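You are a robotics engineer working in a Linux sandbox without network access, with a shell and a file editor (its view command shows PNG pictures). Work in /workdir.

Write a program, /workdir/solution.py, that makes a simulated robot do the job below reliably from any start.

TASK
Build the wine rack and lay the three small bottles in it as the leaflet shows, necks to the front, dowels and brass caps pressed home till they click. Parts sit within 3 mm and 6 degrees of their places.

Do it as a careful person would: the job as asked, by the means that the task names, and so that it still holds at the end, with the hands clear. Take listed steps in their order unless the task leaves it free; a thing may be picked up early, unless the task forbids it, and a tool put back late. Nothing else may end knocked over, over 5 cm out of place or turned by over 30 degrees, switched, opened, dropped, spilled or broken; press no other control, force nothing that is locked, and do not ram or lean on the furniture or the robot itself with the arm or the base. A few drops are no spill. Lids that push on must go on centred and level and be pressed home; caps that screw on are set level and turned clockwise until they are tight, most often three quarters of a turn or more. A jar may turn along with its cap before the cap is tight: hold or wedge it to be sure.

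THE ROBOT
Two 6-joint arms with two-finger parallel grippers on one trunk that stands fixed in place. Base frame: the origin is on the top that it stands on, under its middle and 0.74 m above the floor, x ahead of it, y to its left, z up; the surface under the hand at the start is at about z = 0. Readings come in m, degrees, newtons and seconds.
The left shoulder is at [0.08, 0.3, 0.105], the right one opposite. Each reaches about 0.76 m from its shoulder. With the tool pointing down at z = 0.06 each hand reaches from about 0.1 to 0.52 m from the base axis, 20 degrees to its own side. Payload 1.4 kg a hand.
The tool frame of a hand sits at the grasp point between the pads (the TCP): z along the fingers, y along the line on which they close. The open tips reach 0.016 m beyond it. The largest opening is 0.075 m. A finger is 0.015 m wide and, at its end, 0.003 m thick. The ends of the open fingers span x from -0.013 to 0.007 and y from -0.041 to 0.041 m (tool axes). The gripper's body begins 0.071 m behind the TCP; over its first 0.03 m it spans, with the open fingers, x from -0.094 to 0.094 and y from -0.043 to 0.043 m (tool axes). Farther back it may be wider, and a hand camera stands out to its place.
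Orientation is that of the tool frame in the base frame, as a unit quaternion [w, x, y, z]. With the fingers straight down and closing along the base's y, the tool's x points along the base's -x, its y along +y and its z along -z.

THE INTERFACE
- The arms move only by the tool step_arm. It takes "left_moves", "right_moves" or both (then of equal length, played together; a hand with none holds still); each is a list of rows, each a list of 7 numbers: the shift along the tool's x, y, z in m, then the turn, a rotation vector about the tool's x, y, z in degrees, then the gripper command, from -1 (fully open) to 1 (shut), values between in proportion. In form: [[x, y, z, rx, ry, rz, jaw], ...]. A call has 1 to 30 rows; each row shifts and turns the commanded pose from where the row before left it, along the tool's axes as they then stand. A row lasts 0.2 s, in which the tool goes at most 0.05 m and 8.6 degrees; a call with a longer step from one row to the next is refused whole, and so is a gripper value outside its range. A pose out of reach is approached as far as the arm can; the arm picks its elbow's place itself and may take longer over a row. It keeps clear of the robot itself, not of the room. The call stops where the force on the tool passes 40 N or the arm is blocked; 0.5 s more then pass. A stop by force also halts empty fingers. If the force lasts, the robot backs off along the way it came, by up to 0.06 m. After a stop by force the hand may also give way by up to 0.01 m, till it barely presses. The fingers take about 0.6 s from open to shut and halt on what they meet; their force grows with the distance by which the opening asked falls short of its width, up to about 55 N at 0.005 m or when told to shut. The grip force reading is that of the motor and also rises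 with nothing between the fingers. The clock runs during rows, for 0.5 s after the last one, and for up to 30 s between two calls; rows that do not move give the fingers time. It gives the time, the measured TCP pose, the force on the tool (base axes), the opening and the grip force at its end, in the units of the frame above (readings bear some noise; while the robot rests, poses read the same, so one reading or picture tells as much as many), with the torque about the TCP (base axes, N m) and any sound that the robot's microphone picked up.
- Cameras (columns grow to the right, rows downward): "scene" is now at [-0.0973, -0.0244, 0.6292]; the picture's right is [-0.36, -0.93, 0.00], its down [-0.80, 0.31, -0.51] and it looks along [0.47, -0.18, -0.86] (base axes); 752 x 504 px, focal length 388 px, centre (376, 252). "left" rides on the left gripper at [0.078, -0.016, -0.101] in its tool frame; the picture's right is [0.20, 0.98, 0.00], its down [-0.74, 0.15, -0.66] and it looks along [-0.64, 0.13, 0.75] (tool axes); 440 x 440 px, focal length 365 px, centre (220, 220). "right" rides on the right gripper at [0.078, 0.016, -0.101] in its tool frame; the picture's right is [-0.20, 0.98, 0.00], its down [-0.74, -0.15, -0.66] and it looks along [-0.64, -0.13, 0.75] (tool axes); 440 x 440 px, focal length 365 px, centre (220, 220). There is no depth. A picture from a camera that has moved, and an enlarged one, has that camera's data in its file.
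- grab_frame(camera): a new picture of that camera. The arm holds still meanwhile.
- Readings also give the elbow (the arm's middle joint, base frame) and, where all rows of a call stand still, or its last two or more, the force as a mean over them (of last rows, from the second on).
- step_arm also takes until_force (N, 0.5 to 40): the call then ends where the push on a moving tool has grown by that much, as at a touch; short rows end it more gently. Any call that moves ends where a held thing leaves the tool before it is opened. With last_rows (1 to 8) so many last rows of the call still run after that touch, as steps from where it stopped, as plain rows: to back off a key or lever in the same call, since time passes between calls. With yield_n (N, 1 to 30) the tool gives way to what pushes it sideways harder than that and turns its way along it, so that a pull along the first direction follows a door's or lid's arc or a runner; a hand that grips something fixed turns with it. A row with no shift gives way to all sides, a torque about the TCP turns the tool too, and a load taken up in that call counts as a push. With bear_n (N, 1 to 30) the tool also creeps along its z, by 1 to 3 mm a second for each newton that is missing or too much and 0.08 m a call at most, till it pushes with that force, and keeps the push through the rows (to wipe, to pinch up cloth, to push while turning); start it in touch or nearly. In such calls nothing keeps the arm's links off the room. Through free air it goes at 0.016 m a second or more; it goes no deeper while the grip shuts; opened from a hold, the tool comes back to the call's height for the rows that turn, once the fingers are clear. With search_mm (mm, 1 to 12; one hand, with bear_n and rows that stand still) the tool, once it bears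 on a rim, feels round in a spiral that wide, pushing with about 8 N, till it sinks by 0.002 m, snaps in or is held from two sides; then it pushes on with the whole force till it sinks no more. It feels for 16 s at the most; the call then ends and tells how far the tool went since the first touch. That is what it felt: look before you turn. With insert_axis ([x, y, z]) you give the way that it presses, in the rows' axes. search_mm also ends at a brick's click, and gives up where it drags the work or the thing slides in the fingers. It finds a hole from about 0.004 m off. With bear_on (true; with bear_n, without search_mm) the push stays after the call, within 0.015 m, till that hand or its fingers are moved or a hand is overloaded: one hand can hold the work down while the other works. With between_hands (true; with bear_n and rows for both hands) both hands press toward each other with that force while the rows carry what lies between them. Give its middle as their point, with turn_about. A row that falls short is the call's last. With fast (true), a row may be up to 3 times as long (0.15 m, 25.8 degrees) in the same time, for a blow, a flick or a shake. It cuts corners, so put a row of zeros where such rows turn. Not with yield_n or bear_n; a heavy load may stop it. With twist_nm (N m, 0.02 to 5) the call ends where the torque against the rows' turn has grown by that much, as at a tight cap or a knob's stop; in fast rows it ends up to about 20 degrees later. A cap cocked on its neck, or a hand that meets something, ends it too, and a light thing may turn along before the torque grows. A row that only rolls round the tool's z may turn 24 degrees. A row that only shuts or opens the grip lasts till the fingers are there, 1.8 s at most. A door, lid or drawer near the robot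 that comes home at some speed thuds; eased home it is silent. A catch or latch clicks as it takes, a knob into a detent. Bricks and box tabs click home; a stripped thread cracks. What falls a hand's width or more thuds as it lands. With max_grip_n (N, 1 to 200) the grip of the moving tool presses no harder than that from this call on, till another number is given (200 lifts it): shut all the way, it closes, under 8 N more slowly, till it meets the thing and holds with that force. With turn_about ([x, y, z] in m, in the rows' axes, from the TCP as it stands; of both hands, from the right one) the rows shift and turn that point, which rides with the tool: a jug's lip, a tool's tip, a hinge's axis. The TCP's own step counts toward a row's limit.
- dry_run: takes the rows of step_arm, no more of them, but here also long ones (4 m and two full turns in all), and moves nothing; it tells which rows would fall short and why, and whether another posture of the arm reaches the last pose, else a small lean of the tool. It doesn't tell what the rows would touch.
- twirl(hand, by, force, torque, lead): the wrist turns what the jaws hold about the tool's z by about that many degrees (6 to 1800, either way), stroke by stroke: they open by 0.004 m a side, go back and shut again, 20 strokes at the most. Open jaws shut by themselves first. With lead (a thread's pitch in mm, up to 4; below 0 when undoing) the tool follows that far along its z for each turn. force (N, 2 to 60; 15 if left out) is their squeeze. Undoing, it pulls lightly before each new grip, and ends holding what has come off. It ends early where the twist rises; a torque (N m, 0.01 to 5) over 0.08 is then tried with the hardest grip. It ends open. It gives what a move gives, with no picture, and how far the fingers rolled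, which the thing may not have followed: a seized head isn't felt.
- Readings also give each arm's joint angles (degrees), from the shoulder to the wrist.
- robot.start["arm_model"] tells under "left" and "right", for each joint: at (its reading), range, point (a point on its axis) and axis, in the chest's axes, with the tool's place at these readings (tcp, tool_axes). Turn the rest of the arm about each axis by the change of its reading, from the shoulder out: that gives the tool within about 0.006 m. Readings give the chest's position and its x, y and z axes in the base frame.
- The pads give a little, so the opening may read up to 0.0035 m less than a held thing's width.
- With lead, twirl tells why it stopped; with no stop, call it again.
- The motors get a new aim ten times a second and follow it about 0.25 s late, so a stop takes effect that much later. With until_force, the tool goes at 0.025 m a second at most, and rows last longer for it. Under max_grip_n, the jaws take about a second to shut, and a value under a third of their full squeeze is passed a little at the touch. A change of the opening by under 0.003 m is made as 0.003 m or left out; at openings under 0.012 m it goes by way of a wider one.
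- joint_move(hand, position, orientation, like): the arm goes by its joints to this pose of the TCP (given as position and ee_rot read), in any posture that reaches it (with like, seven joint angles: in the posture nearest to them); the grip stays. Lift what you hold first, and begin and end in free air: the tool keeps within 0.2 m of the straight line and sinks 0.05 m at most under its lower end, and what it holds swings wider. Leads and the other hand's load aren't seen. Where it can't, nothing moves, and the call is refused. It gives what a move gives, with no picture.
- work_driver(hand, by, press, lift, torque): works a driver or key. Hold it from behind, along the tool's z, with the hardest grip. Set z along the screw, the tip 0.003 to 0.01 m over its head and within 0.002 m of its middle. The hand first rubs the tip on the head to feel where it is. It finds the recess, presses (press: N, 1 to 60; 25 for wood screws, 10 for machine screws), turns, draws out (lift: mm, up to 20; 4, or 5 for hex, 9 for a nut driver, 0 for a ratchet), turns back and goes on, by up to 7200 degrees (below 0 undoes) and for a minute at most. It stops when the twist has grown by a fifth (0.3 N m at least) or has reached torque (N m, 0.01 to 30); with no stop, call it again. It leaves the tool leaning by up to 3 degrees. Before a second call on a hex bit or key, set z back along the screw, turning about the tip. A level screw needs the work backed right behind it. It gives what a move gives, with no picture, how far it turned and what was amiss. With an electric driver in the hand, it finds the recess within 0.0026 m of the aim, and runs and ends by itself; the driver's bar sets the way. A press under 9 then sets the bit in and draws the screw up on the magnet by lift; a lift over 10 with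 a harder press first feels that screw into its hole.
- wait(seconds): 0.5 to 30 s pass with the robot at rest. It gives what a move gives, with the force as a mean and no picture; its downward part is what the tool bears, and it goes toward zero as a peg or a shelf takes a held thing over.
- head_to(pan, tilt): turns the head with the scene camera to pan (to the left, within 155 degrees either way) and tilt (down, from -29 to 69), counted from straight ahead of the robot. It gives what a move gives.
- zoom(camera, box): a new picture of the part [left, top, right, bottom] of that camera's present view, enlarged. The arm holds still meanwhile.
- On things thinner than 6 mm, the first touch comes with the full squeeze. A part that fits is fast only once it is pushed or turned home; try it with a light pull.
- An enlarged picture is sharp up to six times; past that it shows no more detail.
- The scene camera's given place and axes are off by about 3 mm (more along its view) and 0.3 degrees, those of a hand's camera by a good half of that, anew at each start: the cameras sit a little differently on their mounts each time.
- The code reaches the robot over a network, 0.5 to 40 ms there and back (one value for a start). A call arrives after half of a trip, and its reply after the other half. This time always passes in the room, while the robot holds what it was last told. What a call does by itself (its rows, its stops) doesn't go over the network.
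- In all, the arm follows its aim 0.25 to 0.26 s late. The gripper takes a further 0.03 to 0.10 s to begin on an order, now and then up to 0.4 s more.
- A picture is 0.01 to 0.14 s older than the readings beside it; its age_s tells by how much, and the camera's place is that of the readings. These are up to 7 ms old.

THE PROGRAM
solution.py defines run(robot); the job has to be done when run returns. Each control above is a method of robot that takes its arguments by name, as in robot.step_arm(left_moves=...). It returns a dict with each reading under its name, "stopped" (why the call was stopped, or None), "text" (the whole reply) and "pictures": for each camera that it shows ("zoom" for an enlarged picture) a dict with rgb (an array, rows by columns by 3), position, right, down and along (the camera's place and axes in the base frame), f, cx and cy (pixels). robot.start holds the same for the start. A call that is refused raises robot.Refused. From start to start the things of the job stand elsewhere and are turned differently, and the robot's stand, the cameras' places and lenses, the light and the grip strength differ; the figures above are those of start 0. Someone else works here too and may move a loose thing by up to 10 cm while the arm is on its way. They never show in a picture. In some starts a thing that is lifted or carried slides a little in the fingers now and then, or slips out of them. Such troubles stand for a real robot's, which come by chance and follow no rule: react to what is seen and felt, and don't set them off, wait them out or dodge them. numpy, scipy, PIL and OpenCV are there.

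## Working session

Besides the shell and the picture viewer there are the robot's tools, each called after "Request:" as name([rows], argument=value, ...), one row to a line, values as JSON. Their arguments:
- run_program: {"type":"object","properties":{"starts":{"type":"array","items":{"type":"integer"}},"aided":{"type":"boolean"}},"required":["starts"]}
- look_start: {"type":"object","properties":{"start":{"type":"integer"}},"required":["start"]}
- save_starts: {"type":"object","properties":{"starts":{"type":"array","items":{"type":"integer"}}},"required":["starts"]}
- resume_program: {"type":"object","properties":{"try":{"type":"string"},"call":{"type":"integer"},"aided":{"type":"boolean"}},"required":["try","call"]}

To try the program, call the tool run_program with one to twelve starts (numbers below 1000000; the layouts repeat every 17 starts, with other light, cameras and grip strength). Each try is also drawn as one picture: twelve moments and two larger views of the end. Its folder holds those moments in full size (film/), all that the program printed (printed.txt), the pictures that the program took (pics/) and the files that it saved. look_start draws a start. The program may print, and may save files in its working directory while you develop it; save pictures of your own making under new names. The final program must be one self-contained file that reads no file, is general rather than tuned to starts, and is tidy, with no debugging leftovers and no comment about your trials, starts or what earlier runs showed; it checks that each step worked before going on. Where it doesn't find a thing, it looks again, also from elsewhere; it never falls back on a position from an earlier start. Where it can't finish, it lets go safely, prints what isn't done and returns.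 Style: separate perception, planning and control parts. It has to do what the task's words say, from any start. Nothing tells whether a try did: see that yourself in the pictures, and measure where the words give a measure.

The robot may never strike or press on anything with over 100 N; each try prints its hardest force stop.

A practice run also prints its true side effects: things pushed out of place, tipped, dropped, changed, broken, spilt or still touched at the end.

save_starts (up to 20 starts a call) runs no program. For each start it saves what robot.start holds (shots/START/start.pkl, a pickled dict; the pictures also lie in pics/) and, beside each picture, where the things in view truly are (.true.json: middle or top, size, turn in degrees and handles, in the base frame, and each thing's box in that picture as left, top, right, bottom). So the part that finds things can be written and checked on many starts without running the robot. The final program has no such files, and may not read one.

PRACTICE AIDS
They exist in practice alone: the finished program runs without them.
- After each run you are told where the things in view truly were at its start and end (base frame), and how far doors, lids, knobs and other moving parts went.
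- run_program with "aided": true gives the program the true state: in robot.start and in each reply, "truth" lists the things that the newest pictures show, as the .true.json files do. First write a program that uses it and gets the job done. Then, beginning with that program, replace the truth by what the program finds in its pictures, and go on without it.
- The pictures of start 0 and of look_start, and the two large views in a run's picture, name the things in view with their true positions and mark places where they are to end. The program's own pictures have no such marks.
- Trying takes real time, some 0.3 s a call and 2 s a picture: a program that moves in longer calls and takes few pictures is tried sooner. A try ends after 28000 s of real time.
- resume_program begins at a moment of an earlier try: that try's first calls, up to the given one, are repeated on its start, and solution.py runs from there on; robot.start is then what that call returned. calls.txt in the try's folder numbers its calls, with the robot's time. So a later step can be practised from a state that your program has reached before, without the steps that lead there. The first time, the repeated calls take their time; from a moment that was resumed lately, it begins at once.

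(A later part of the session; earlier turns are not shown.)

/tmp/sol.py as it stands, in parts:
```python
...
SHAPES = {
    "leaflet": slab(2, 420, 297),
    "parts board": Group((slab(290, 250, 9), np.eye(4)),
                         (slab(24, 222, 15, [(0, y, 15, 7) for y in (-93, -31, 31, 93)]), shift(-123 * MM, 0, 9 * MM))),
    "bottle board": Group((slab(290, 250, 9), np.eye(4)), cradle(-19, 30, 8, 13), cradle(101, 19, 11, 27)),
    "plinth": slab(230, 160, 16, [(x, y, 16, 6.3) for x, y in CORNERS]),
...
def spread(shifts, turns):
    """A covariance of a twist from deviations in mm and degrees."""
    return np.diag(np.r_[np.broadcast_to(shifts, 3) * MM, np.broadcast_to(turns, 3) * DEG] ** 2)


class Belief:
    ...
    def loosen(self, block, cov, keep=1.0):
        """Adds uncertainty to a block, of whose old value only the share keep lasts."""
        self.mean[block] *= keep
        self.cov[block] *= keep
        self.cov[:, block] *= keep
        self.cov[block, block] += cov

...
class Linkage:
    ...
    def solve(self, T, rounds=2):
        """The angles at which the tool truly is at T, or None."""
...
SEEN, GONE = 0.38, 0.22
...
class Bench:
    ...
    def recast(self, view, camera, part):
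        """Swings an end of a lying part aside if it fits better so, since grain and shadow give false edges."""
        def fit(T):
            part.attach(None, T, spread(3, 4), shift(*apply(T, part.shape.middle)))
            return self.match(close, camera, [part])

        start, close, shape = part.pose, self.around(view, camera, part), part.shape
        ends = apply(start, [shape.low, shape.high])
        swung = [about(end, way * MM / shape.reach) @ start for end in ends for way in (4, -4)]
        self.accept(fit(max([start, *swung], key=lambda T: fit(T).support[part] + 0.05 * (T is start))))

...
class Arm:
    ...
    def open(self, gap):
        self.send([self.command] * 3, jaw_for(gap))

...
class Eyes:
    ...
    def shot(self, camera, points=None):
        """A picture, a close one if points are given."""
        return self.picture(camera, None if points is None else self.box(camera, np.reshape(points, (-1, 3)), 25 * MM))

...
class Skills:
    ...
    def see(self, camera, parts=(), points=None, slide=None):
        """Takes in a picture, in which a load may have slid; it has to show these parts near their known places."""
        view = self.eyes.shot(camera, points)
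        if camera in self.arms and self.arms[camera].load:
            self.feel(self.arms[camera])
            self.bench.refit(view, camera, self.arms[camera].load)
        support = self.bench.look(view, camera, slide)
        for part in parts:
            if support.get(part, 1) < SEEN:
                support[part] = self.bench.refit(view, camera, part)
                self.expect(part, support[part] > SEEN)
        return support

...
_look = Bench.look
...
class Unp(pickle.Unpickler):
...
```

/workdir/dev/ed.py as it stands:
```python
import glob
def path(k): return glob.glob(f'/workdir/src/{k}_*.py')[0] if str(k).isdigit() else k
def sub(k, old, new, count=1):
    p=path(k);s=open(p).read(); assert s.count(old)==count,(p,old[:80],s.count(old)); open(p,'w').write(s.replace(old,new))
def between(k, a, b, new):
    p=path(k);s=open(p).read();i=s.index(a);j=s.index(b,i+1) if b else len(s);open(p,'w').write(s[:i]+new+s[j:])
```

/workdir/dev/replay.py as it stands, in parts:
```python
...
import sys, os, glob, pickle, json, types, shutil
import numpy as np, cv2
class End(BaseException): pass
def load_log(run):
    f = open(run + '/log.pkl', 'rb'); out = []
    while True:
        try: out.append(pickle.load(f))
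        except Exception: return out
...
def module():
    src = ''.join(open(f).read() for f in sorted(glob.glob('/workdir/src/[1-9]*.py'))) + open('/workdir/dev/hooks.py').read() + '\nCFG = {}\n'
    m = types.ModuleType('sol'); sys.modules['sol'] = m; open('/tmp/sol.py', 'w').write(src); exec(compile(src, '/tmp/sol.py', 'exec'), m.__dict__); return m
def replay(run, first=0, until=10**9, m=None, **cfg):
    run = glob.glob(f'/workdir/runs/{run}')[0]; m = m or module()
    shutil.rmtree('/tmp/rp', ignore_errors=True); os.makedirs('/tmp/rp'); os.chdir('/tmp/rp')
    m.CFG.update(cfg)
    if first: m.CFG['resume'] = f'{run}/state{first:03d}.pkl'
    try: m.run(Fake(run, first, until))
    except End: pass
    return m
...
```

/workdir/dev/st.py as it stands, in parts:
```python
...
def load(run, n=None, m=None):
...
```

```bash
cd /workdir/dev; cat > f8.py <<'EOF'
import sys, glob, pickle, os, numpy as np
import replay
m = replay.module(); os.chdir('/tmp'); m.say = lambda *a: None
for name in ['031_start460_0065','031_start467_0104','034_start549_0071','034_start550_0130','039_start620_0134','039_start620_0477','039_start625_0498','031_start465_0470']:
    b, cam, slide, view = m.Unp(open(f'/tmp/looks/{name}.pkl','rb')).load()
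    for p in b.parts: p.shape = m.SHAPES[p.kind]
    L = b.linkages[cam]; T0 = L.pose; q0 = L.solve(T0)
    x0 = b.belief.mean.copy()
    b.belief.loosen(L.rest, m.spread(4, 1.5))
    s = m._look(b, view, cam, slide); T1 = L.pose
    b.belief.mean = x0; q1 = L.solve(T1)
    run, n = name[:-5], int(name[-4:]); log = replay.load_log('/workdir/runs/'+run)
    e = [x for x in log if x[0] <= n+2 and x[0] >= n-3]
    print(name, 'dq', np.round(np.degrees(q1-q0),2), 'q', np.degrees(q0), 'age', list([x for x in e if x[0]==n][0][3]['pictures'].values())[0]['age_s'])
    for k, nm, kw, r in e:
        if cam+'_joint angles' in r: print('     ', k, nm, len(kw.get(cam+'_moves',[])), r['t'], np.delete(r[cam+'_joint angles'],2), 'last rows', [np.round(np.array(x[:3])*1e3,1).tolist() for x in kw.get(cam+'_moves',[])[-5:]])
EOF
python f8.py
```

```text
031_start460_0065 dq [ 0.2  0.5  0.4  0.3 -0.1 -0. ] q [ 76.5  43.3  50.4  71.4 112.5  57.6] age 0.097
      63 joint_move 0 116.8 [30.9 31.4 72.6 58.  91.3  0. ] last rows []
      64 step_arm 15 120.3 [ 76.6  43.1  50.9  71.2 112.6  57.6] last rows [[25.2, 25.0, 7.1], [15.8, 13.7, 3.5], [4.7, 3.8, 0.9], [0.5, 2.0, 3.1], [0.0, 0.0, 0.0]]
      66 step_arm 8 122.8 [ 76.1  41.2  61.5  60.3 112.8  57.7] last rows [[3.0, 0.3, 7.4], [2.8, 0.3, 6.8], [1.6, 0.2, 3.9], [0.5, 0.0, 1.1], [0.0, 0.0, 0.0]]
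      67 step_arm 2 123.8 [ 76.1  41.3  62.2  60.3 112.7  57.7] last rows [[19.6, -11.1, 24.8], [0.0, 0.0, 0.0]]
031_start467_0104 dq [-0.   0.1  0.8  0.2 -0.  -0.1] q [71.4 47.6 43.4 73.4 87.3 -1.1] age 0.122
      102 joint_move 0 163.5 [ 34.4  32.6  71.   75.2  88.6 -22.6] last rows []
      103 step_arm 14 166.9 [71.6 47.4 44.1 73.3 87.2 -1.1] last rows [[-5.9, 29.6, 22.2], [-2.6, 17.4, 13.1], [-0.7, 5.0, 3.8], [5.6, 0.4, 3.2], [0.0, 0.0, 0.0]]
      105 step_arm 9 169.5 [71.7 45.1 55.2 62.8 87.2 -1. ] last rows [[1.6, -0.2, 6.3], [1.5, -0.2, 5.8], [0.9, -0.1, 3.4], [0.2, -0.0, 1.0], [0.0, 0.0, 0.0]]
      106 step_arm 2 170.5 [71.8 45.2 55.9 62.5 87.2 -1. ] last rows [[12.9, -1.6, 26.3], [0.0, 0.0, 0.0]]
034_start549_0071 dq [ 0.  -0.  -0.6  0.1  0.1 -0. ] q [78.5 38.4 56.5 64.7 91.5 -0.3] age 0.111
      68 step_arm 3 121.6 [78.7 38.  67.3 54.3 92.  -0.2] last rows [[1.3, -9.2, 3.0], [13.5, -0.1, 26.1], [0.0, 0.0, 0.0]]
      69 step_arm 3 123.3 [78.6 38.  67.7 53.8 91.6 -0.2] last rows [[0.0, 0.0, 0.0], [0.0, 0.0, 0.0], [0.0, 0.0, 0.0]]
      70 step_arm 7 125.3 [78.5 38.5 56.5 64.7 91.5 -0.3] last rows [[-4.3, -0.5, -12.7], [5.6, -0.0, 11.5], [-2.2, -0.3, -6.6], [-0.6, -0.1, -1.9], [0.0, 0.0, 0.0]]
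      72 joint_move 0 126.4 [78.5 38.5 56.5 64.7 91.5 -0.3] last rows []
      73 step_arm 7 128.4 [ 69.5   4.7 105.6  48.8  93.7   5.5] last rows [[38.4, -20.6, -11.8], [37.7, -17.4, -5.8], [22.5, -9.8, -1.3], [6.6, -2.8, -0.1], [0.0, 0.0, 0.0]]
034_start550_0130 dq [-0.1 -0.2  1.  -0.2 -0.2 -0.2] q [ 74.6  45.7  45.2  68.1  86.3 -17.1] age 0.053
      128 joint_move 0 183.7 [32.6 15.3 94.4 47.2 91.5  0.2] last rows []
      129 step_arm 15 187.2 [ 74.8  45.3  45.9  67.9  86.2 -17.2] last rows [[-7.2, 28.3, 23.4], [-4.5, 16.3, 13.9], [-1.4, 4.6, 4.1], [-6.2, -1.4, -1.5], [0.0, 0.0, 0.0]]
      131 step_arm 8 189.5 [ 74.8  44.1  56.   58.3  86.  -17. ] last rows [[2.7, 0.3, 7.6], [2.5, 1.6, 7.0], [1.5, 0.2, 4.1], [0.4, 0.0, 1.2], [0.0, 0.0, 0.0]]
      132 step_arm 4 190.8 [ 74.4  43.5  58.6  56.3  85.8 -16.7] last rows [[1.0, 0.2, 1.6], [2.3, 0.4, 3.7], [3.6, -10.0, 0.1], [0.0, 0.0, 0.0]]
039_start620_0134 dq [-0.   0.6 -0.2  0.7 -0.1 -0.1] q [71.4 47.2 44.5 73.3 87.  -1.3] age 0.106
      132 joint_move 0 187.1 [ 33.7  32.8  70.5  74.9  87.6 -23. ] last rows []
      133 step_arm 14 190.4 [71.5 47.3 44.4 73.3 86.9 -1.3] last rows [[-5.6, 29.8, 22.6], [-2.4, 17.5, 13.3], [-0.6, 5.0, 3.8], [4.7, 0.4, 1.6], [0.0, 0.0, 0.0]]
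      135 step_arm 8 192.8 [71.6 45.7 55.  62.9 87.  -0.8] last rows [[1.3, -0.3, 7.4], [1.2, -0.3, 6.8], [0.7, -0.2, 4.0], [0.2, -0.1, 1.1], [0.0, 0.0, 0.0]]
      136 step_arm 4 194.1 [71.6 44.3 58.4 60.8 87.  -1. ] last rows [[0.9, -0.1, 1.1], [2.2, -1.4, 2.6], [0.6, -0.0, 0.7], [0.0, 0.0, 0.0]]
039_start620_0477 dq [-0.  -1.3  3.3 -2.5  0.2  0.5] q [67.2 43.1 55.2 45.7 83.6 -3.9] age 0.097
      475 joint_move 0 615.3 [ 12.   -9.  113.2  49.6  94.1  13. ] last rows []
      476 step_arm 23 620.5 [67.4 43.2 55.  45.8 83.5 -4. ] last rows [[17.1, 1.1, 4.0], [15.4, -0.6, 19.4], [0.6, -0.5, 8.5], [3.8, -0.3, 6.7], [0.0, 0.0, 0.0]]
      478 step_arm 7 622.5 [67.5 43.1 63.9 36.6 84.  -3.8] last rows [[6.3, -5.4, 7.8], [5.4, 1.1, 7.4], [3.1, -0.2, 4.2], [0.8, -0.1, 1.2], [0.0, 0.0, 0.0]]
      479 step_arm 3 623.8 [67.5 42.9 65.  35.6 84.  -3.8] last rows [[1.9, 0.2, 1.3], [1.3, 0.1, 0.8], [0.0, 0.0, 0.0]]
039_start625_0498 dq [ 0.1  0.3 -0.8  0.2  0.1  0.3] q [69.1 42.1 53.9 44.5 86.9 -4.3] age 0.039
      495 step_arm 3 649.9 [69.3 42.3 63.7 34.5 86.9 -4.1] last rows [[3.2, 0.0, 2.9], [2.2, 0.0, 1.9], [0.0, 0.0, 0.0]]
      496 step_arm 3 651.2 [69.3 42.3 63.8 34.4 86.8 -4.2] last rows [[0.0, 0.0, 0.0], [0.0, 0.0, 0.0], [0.0, 0.0, 0.0]]
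      497 step_arm 7 653.2 [68.9 42.3 53.7 44.5 86.8 -4.4] last rows [[-7.2, -7.0, -10.8], [10.6, -0.1, 11.7], [-4.1, -0.3, -5.6], [-1.2, -0.1, -1.6], [0.0, 0.0, 0.0]]
      499 joint_move 0 654.4 [68.9 42.3 53.2 45.1 86.8 -4.4] last rows []
      500 step_arm 26 660.1 [ 35.4 -40.3 131.3  62.3 116.8  45.4] last rows [[20.9, -31.2, 5.0], [18.6, -28.2, 7.3], [10.3, -16.1, 5.6], [2.9, -4.6, 1.8], [0.0, 0.0, 0.0]]
031_start465_0470 dq [ 0.1 -4.5  8.8 -4.1  0.2  0.2] q [ 49.4  57.3  27.1  72.2  77.5 -41.3] age 0.033
      467 step_arm 3 618.9 [ 49.3  50.7  49.8  55.7  77.6 -41.1] last rows [[0.0, 0.0, 0.0], [0.0, 0.0, 0.0], [0.0, 0.0, 0.0]]
      468 step_arm 10 621.5 [ 49.2  56.5  29.1  71.5  77.4 -41.3] last rows [[-2.9, -0.8, -6.2], [-2.7, -0.7, -5.7], [-1.6, -0.4, -3.3], [-0.4, -0.1, -0.9], [0.0, 0.0, 0.0]]
      469 step_arm 1 622.2 [ 49.2  57.   27.6  72.   77.4 -41.3] last rows [[0.0, 0.0, 0.0]]
      471 joint_move 0 623.5 [ 49.2  57.   27.7  72.   77.4 -41.3] last rows []
      472 step_arm 12 626.5 [ 20.5   1.8  93.5  70.4  71.8 -70. ] last rows [[29.6, 16.9, -17.1], [26.7, 19.5, -12.5], [15.0, 12.8, -5.5], [4.2, 3.8, -1.3], [0.0, 0.0, 0.0]]
```

```bash
cd /workdir; sed -n 120,128p runs/040_start618/calls.txt | cut -c1-150; cat > solution.py <<'EOF'
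import time, numpy as np, cv2
def run(robot):
    np.set_printoptions(precision=2, suppress=True)
    print(robot.start['t'], robot.start['right_joint angles'])
    shots = []
    for pause in (0, 0.1, 0.1, 0.1, 0.2, 0.4, 1.0):
        time.sleep(pause)
        p = robot.grab_frame(camera='right')['pictures']['right']; shots.append(p)
    g = [cv2.cvtColor(np.asarray(p['rgb']), cv2.COLOR_RGB2GRAY)[:170].astype(np.float32) for p in shots]
    for p, a in zip(shots, g):
        print(p['age_s'], np.array(cv2.phaseCorrelate(g[-1].copy(), a.copy(), cv2.createHanningWindow(a.shape[::-1], cv2.CV_32F))[0]), (np.array(p['position']) - shots[-1]['position']) * 1e3, np.degrees(np.array(p['along']) - shots[-1]['along']))
    r = robot.wait(seconds=0.5); print(r['t'], r['right_joint angles'])
EOF
```

```text
120 174.5 s step_arm
121 176.2 s step_arm
122 176.2 s grab_frame
123 178.1 s joint_move
124 182.1 s step_arm
125 182.1 s grab_frame
126 184.6 s step_arm
127 185.8 s step_arm
128 187.1 s step_arm
```

Request:
resume_program(try="040_start618", call=124)

```text
start 618: the program ran to its end; ended at 185 s after 8 calls; force stops 0; side effects: none; picture: runs/041_start618/film.png
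truly, at the start (base frame, m): limestone plinth middle [0.199, -0.111, 0.008], turned 10.0 degrees; rack post middle [0.263, 0.218, 0.051], turned -90.0 degrees; rack post middle [0.257, 0.163, 0.051], turned -67.0 degrees; rack post middle [0.263, 0.094, 0.051], turned -90.0 degrees; rack post middle [0.263, 0.032, 0.051], turned -90.0 degrees; two bottle back rail middle [0.313, 0.125, 0.019], turned -90.0 degrees; two bottle neck rail middle [0.361, 0.125, 0.025], turned -90.0 degrees; one bottle back rail middle [0.409, 0.125, 0.019], turned -90.0 degrees; one bottle neck rail middle [0.457, 0.125, 0.025], turned -90.0 degrees; small merlot bottle middle [0.375, -0.425, 0.043], turned -90.0 degrees; small rose bottle middle [0.375, -0.505, 0.043], turned -90.0 degrees; small chardonnay bottle middle [0.375, -0.345, 0.043], turned -90.0 degrees; beech dowel middle [0.212, 0.218, 0.035], turned -90.0 degrees; brass post cap middle [0.223, -0.332, 0.02], turned -90.0 degrees; beech dowel middle [0.212, 0.156, 0.035], turned -90.0 degrees; beech dowel middle [0.212, 0.094, 0.035], turned -90.0 degrees
truly, at the end (base frame, m): limestone plinth middle [0.286, -0.135, 0.008], turned -13.0 degrees; rack post middle [0.263, 0.218, 0.051], turned -90.0 degrees; rack post middle [0.257, 0.163, 0.051], turned -67.0 degrees; rack post middle [0.263, 0.094, 0.051], turned -90.0 degrees; rack post middle [0.263, 0.032, 0.051], turned -90.0 degrees; two bottle back rail middle [0.313, 0.125, 0.019], turned -90.0 degrees; two bottle neck rail middle [0.361, 0.125, 0.025], turned -90.0 degrees; one bottle back rail middle [0.409, 0.125, 0.019], turned -90.0 degrees; one bottle neck rail middle [0.457, 0.125, 0.025], turned -90.0 degrees; small merlot bottle middle [0.375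, -0.425, 0.043], turned -90.0 degrees; small rose bottle middle [0.375, -0.505, 0.043], turned -90.0 degrees; small chardonnay bottle middle [0.375, -0.345, 0.043], turned -90.0 degrees; beech dowel middle [0.212, 0.218, 0.035], turned -90.0 degrees; brass post cap middle [0.223, -0.332, 0.02], turned -90.0 degrees; beech dowel middle [0.212, 0.156, 0.035], turned -90.0 degrees; brass post cap middle [0.223, -0.394, 0.02], turned -90.0 degrees
182.1 [75.0, 45.8, 0.0, 44.7, 69.1, 86.2, -17.2]
0.116 [ 0.07 17.51] [-0.4 -1.1 -0.4] [-0.06 -0.21 -0.41]
0.102 [0.35 4.  ] [-0.2 -0.5  0. ] [ 0.01 -0.06 -0.11]
0.112 [0.39 1.1 ] [-0.2 -0.3  0. ] [ 0.01 -0.03 -0.05]
0.122 [0.31 0.43] [-0.2 -0.2 -0.1] [ 0.02 -0.02 -0.03]
0.099 [0.24 0.09] [-0.2 -0.2 -0.1] [ 0.01 -0.01 -0.02]
0.109 [0.18 0.06] [-0.2 -0.2 -0.1] [ 0.01 -0.01 -0.02]
0.119 [0. 0.] [0. 0. 0.] [0. 0. 0.]
185.1 [75.1, 45.7, 0.0, 44.8, 68.7, 86.2, -17.2]
```

```bash
cd /workdir; python - <<'EOF'
import cv2, numpy as np
d='runs/040_start625/'
ims=[]
for n,box in ((131,(130,70,330,220)),(157,(130,70,330,220)),(249,(130,70,330,220)),(132,(270,150,550,360)),(158,(270,150,550,360)),(250,(270,150,550,360))):
    im=cv2.imread(d+'v%03d.jpg'%n); im=im[box[1]:box[3],box[0]:box[2]]; ims.append(cv2.resize(im,(600,450),interpolation=cv2.INTER_CUBIC))
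cv2.imwrite('pics/m1.png',np.vstack([np.hstack(ims[:3]),np.hstack(ims[3:])]))
EOF
grep -h -A4 "inspect dowel.\[23. 23." runs/0*/dev.txt | grep -v "^--" | cut -c1-150 | tail -60; head -22 src/10_geometry.py
```

```text
127 190s   inspect dowel3[232 232  12]
130 194s     look left f364 n9 cpu0.2 dowel3 0.52 d[-1.9  0.5 -1.7]
131 194s     look scene f1706 n5 cpu0.1 parts_board 0.72|low_back 0.88|post2 0.87|post3 0.82|dowel3 0.51 d[ 0.4  0.  -0.4]
131 194s    refute dowel3[231 232  10]
131 194s    **  the dowel is not where it was
121 193s   inspect dowel3[233 233  15]
126 202s     look left f364 n7 cpu0.2 dowel3 0.52 d[0.5 1.3 0.3]
127 202s     look scene f2156 n3 cpu0.1 parts_board 0.66|post1 0.91|dowel3 0.48 d[-0.2 -0.1  1. ]
127 202s    refute dowel3[233 234  17]
127 202s    **  the dowel is not where it was
141 220s   inspect dowel3[232 233  16]
144 225s     look left f364 n7 cpu0.2 dowel3 0.48 d[-0.2  2.2 -0.9]
145 225s     look scene f2156 n4 cpu0.1 parts_board 0.64|post1 0.92|post2 0.93|dowel3 0.57 d[ 0.3 -0.5 -1. ]
145 225s    refute dowel3[232 235  14]
145 225s    **  the dowel is not where it was
119 183s   inspect dowel3[236 231  14]
125 192s     look left f364 n6 cpu0.1 
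126 192s     look scene f1758 n5 cpu0.1 parts_board 0.70|low_back 0.81|post1 0.90|post3 0.82|dowel3 0.76
126 192s    inspect: dowel3[236 232  14] 
126 192s    grip dowel3[236 232  14] hold(left lean 90 x -10 z 38 slack 4 cost 3.6 head 94 roll 0)
160 224s   inspect dowel3[231 233  15]
167 234s     look left f364 n11 cpu0.2 
168 234s     look scene f1872 n6 cpu0.2 dowel3 0.83 d[ 1.2 -0.   0.7]
168 234s    inspect: dowel3[231 233  15] 
168 234s    grip dowel3[231 233  15] hold(left lean 90 x -10 z 38 slack 4 cost 3.6 head 93 roll 0)
180 260s   inspect dowel3[230 238  14]
185 265s     look left f364 n11 cpu0.1 
186 265s     look scene f2064 n5 cpu0.2 parts_board 0.69|low_back 0.93|post0 0.89|post3 0.86|dowel3 0.78
186 265s    inspect: dowel3[231 238  13] 
186 265s    grip dowel3[231 238  13] hold(left lean 90 x -10 z 38 slack 7 cost 1.5 head 94 roll 0)
144 199s   inspect dowel3[233 232  14]
150 209s     look left f364 n7 cpu0.3 parts_board 0.34|low_back 0.27|post0 0.00|post2 0.36|dowel3 0.36
150 209s     ~~ refit dowel3 loose 0.70 [ 6.  -0.6  0.3] [-15.2   1.1   0.5]
151 209s     look scene f1897 n5 cpu0.1 parts_board 0.65|low_back 0.69|post0 0.91|post3 0.86|dowel3 0.48 d[ 0.2 -0.3 -1.2]
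151 209s    refute dowel3[232 232  13]
172 228s   inspect dowel3[233 231  16]
176 232s     look left f364 n7 cpu0.2 parts_board 0.34|low_back 0.26|post0 0.05|post2 0.35|dowel3 0.35
176 232s     ~~ refit dowel3 loose 0.82 [6.6 0.8 0.6] [-15.1   1.9   1.8]
177 232s     look scene f1897 n5 cpu0.1 parts_board 0.66|low_back 0.69|post0 0.91|post3 0.86|dowel3 0.31
177 232s    inspect: dowel3[232 232  15] 
125 189s   inspect dowel3[232 231  14]
131 199s     look left f364 n6 cpu0.2 dowel3 0.49 d[-0.1  0.7 -0.5]
132 199s     look scene f1897 n5 cpu0.1 parts_board 0.65|low_back 0.71|post1 0.90|post3 0.87|dowel3 0.49
132 199s    refute dowel3[231 233  14]
132 199s    **  the dowel is not where it was
153 219s   inspect dowel3[233 230  16]
157 224s     look left f364 n7 cpu0.2 dowel3 0.47 d[ 1.4  1.6 -0.8]
158 224s     look scene f1897 n5 cpu0.1 parts_board 0.66|low_back 0.72|post1 0.91|post3 0.85|dowel3 0.62 d[ 0.5 -0.  -2.5]
158 224s    refute dowel3[234 232  12]
158 224s    **  the dowel is not where it was
245 322s   inspect dowel3[236 231  15]
249 327s     look left f364 n7 cpu0.2 
250 327s     look scene f1897 n5 cpu0.1 parts_board 0.67|low_back 0.79|post1 0.90|post3 0.86|dowel3 0.70 d[ 0.   0.1 -0.5]
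250 327s    inspect: dowel3[238 232  14] 
250 327s    grip dowel3[238 232  14] hold(left lean 90 x -10 z 38 slack 4 cost 3.7 head 95 roll 0)
123 192s   inspect dowel3[232 235  14]
130 201s     look left f364 n11 cpu0.1 
131 201s     look scene f2072 n6 cpu0.1 
131 201s    inspect: dowel3[233 235  13] 
131 201s    grip dowel3[233 235  13] hold(left lean 90 x -10 z 38 slack 7 cost 1.5 head 94 roll 0)
"""Builds the wine rack as its leaflet shows and lays the three bottles in it, necks to the robot.

Perception lays the edges of the kit's models on the pictures; one Kalman filter keeps the places of all parts together
with the errors of the arms and the cameras. Planning picks hands, grasps, resting places and free ways. Control moves
the soft joints and checks each step by look, feel or click. The job at the end chooses the next step from what is on
the bench, so that a part that slips or is moved is looked for and taken again.
"""
from collections import Counter
from contextlib import contextmanager, suppress
from functools import cache, cached_property, partial
from itertools import chain, filterfalse, islice, product, takewhile

import cv2
import numpy as np
from scipy.spatial.transform import Rotation

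# ======================================================================================
# Geometry: poses are 4 x 4 matrices, twists are three shifts and a rotation vector
# ======================================================================================

MM = 0.001
DEG = np.pi / 180
```

View /workdir/pics/m1.png

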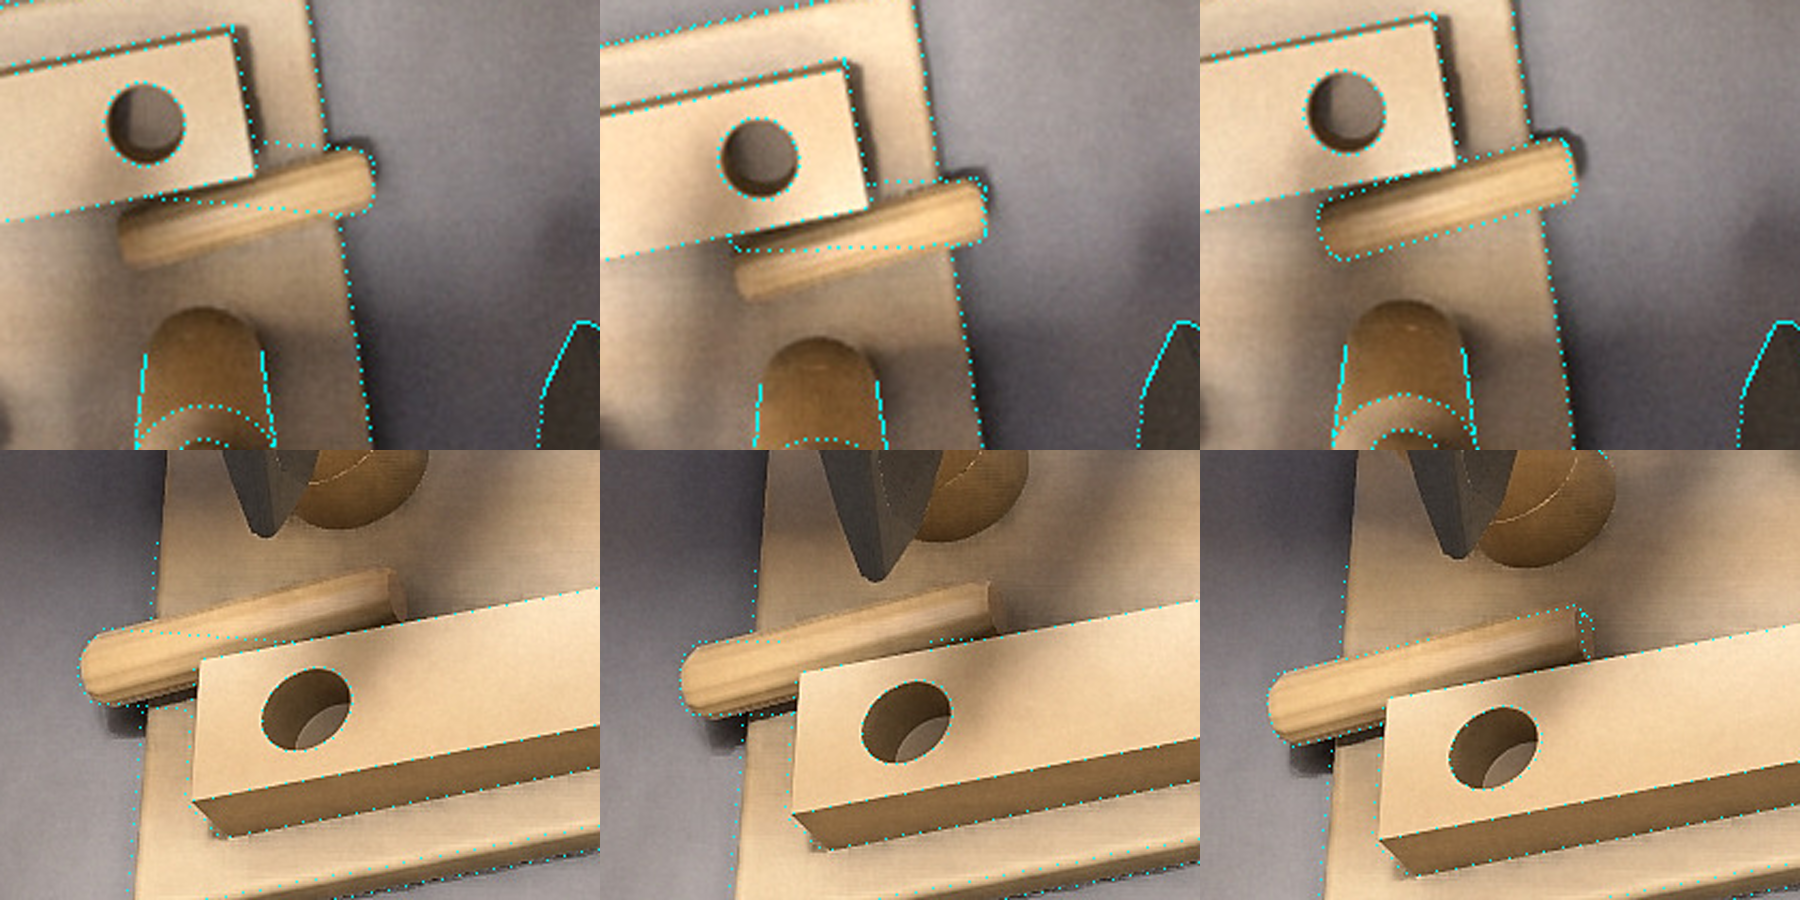

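```bash
cd /workdir/dev; python - <<'EOF'
from ed import *
sub('10', "from collections import Counter\n", "import time\nfrom collections import Counter\n")
sub('75', '''        """A picture, a close one if points are given."""
''', '''        """A picture, a close one if points are given; pictures come late, so it lets the arms come to rest first."""
        time.sleep(0.3)
''')
sub('55', "for way in (4, -4)]", "for way in (4, -4, 8, -8)]")
sub('80', """            if support.get(part, 1) < SEEN:
                support[part] = self.bench.refit""", """            if support.get(part, 1) < (0.6 if part.state == "loose" and not part.upright else SEEN):
                support[part] = self.bench.refit""")
EOF
cat >> replay.py <<'EOF'
EOF
sed -i 's/^import numpy as np, cv2$/import numpy as np, cv2, time\ntime.sleep = lambda s: None/' replay.py
python replay.py 040_start625 125 132 | cut -c1-170;python replay.py 040_start625 134 158 | tail -7 | cut -c1-170; python replay.py 040_start625 200 224 | tail -7 | cut -c1-170; grep -l "inspect dowel.\[23. 23." ../runs/0*/dev.txt
```

```text
call 131 was grab_frame now step_arm
125 0s   == advance 3 cpu 1 
125 0s   inspect dowel3[232 231  14]

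call 135 was joint_move now step_arm
134 0s  free_hands

call 201 was joint_move now step_arm
200 0s  free_hands

../runs/022_start132/dev.txt
../runs/023_start149/dev.txt
../runs/032_start472/dev.txt
../runs/033_start523/dev.txt
../runs/035_start574/dev.txt
../runs/037_start591/dev.txt
../runs/039_start625/dev.txt
../runs/040_start625/dev.txt
../runs/040_start642/dev.txt
```

```bash
cd /workdir; ls; cat dev/mk.sh; wc -l src/*; diff -r src src_bak17
```

```text
__pycache__
dev
layouts.txt
mont.py
pics
runs
shots
solution.py
src
src_bak10
src_bak11
src_bak12
src_bak13
src_bak14
src_bak15
src_bak16
src_bak17
src_bak6
src_bak7
src_bak8
src_bak9
start0
#!/bin/bash
# mk.sh 'dict(stop=4)' builds the dev solution; mk.sh final builds the clean one
cd /workdir
if [ "$1" = final ]; then cat src/[1-9]*.py > solution.py; else (cat src/[1-9]*.py dev/hooks.py; echo "CFG = ${1:-dict()}") > solution.py; fi
python -m py_compile solution.py && echo built
   287 src/10_geometry.py
   185 src/20_models.py
   170 src/30_pictures.py
   252 src/40_belief.py
   153 src/50_search.py
   359 src/55_bench.py
   463 src/60_plan.py
   248 src/70_arm.py
    54 src/75_eyes.py
   363 src/80_skills.py
   257 src/90_job.py
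  2791 total
diff -r src/10_geometry.py src_bak17/10_geometry.py
8d7
< import time
diff -r src/55_bench.py src_bak17/55_bench.py
265c265
<         swung = [about(end, way * MM / shape.reach) @ start for end in ends for way in (4, -4, 8, -8)]
---
>         swung = [about(end, way * MM / shape.reach) @ start for end in ends for way in (4, -4)]
diff -r src/75_eyes.py src_bak17/75_eyes.py
38,39c38
<         """A picture, a close one if points are given; pictures come late, so it lets the arms come to rest first."""
<         time.sleep(0.3)
---
>         """A picture, a close one if points are given."""
diff -r src/80_skills.py src_bak17/80_skills.py
51c51
<             if support.get(part, 1) < (0.6 if part.state == "loose" and not part.upright else SEEN):
---
>             if support.get(part, 1) < SEEN:
```

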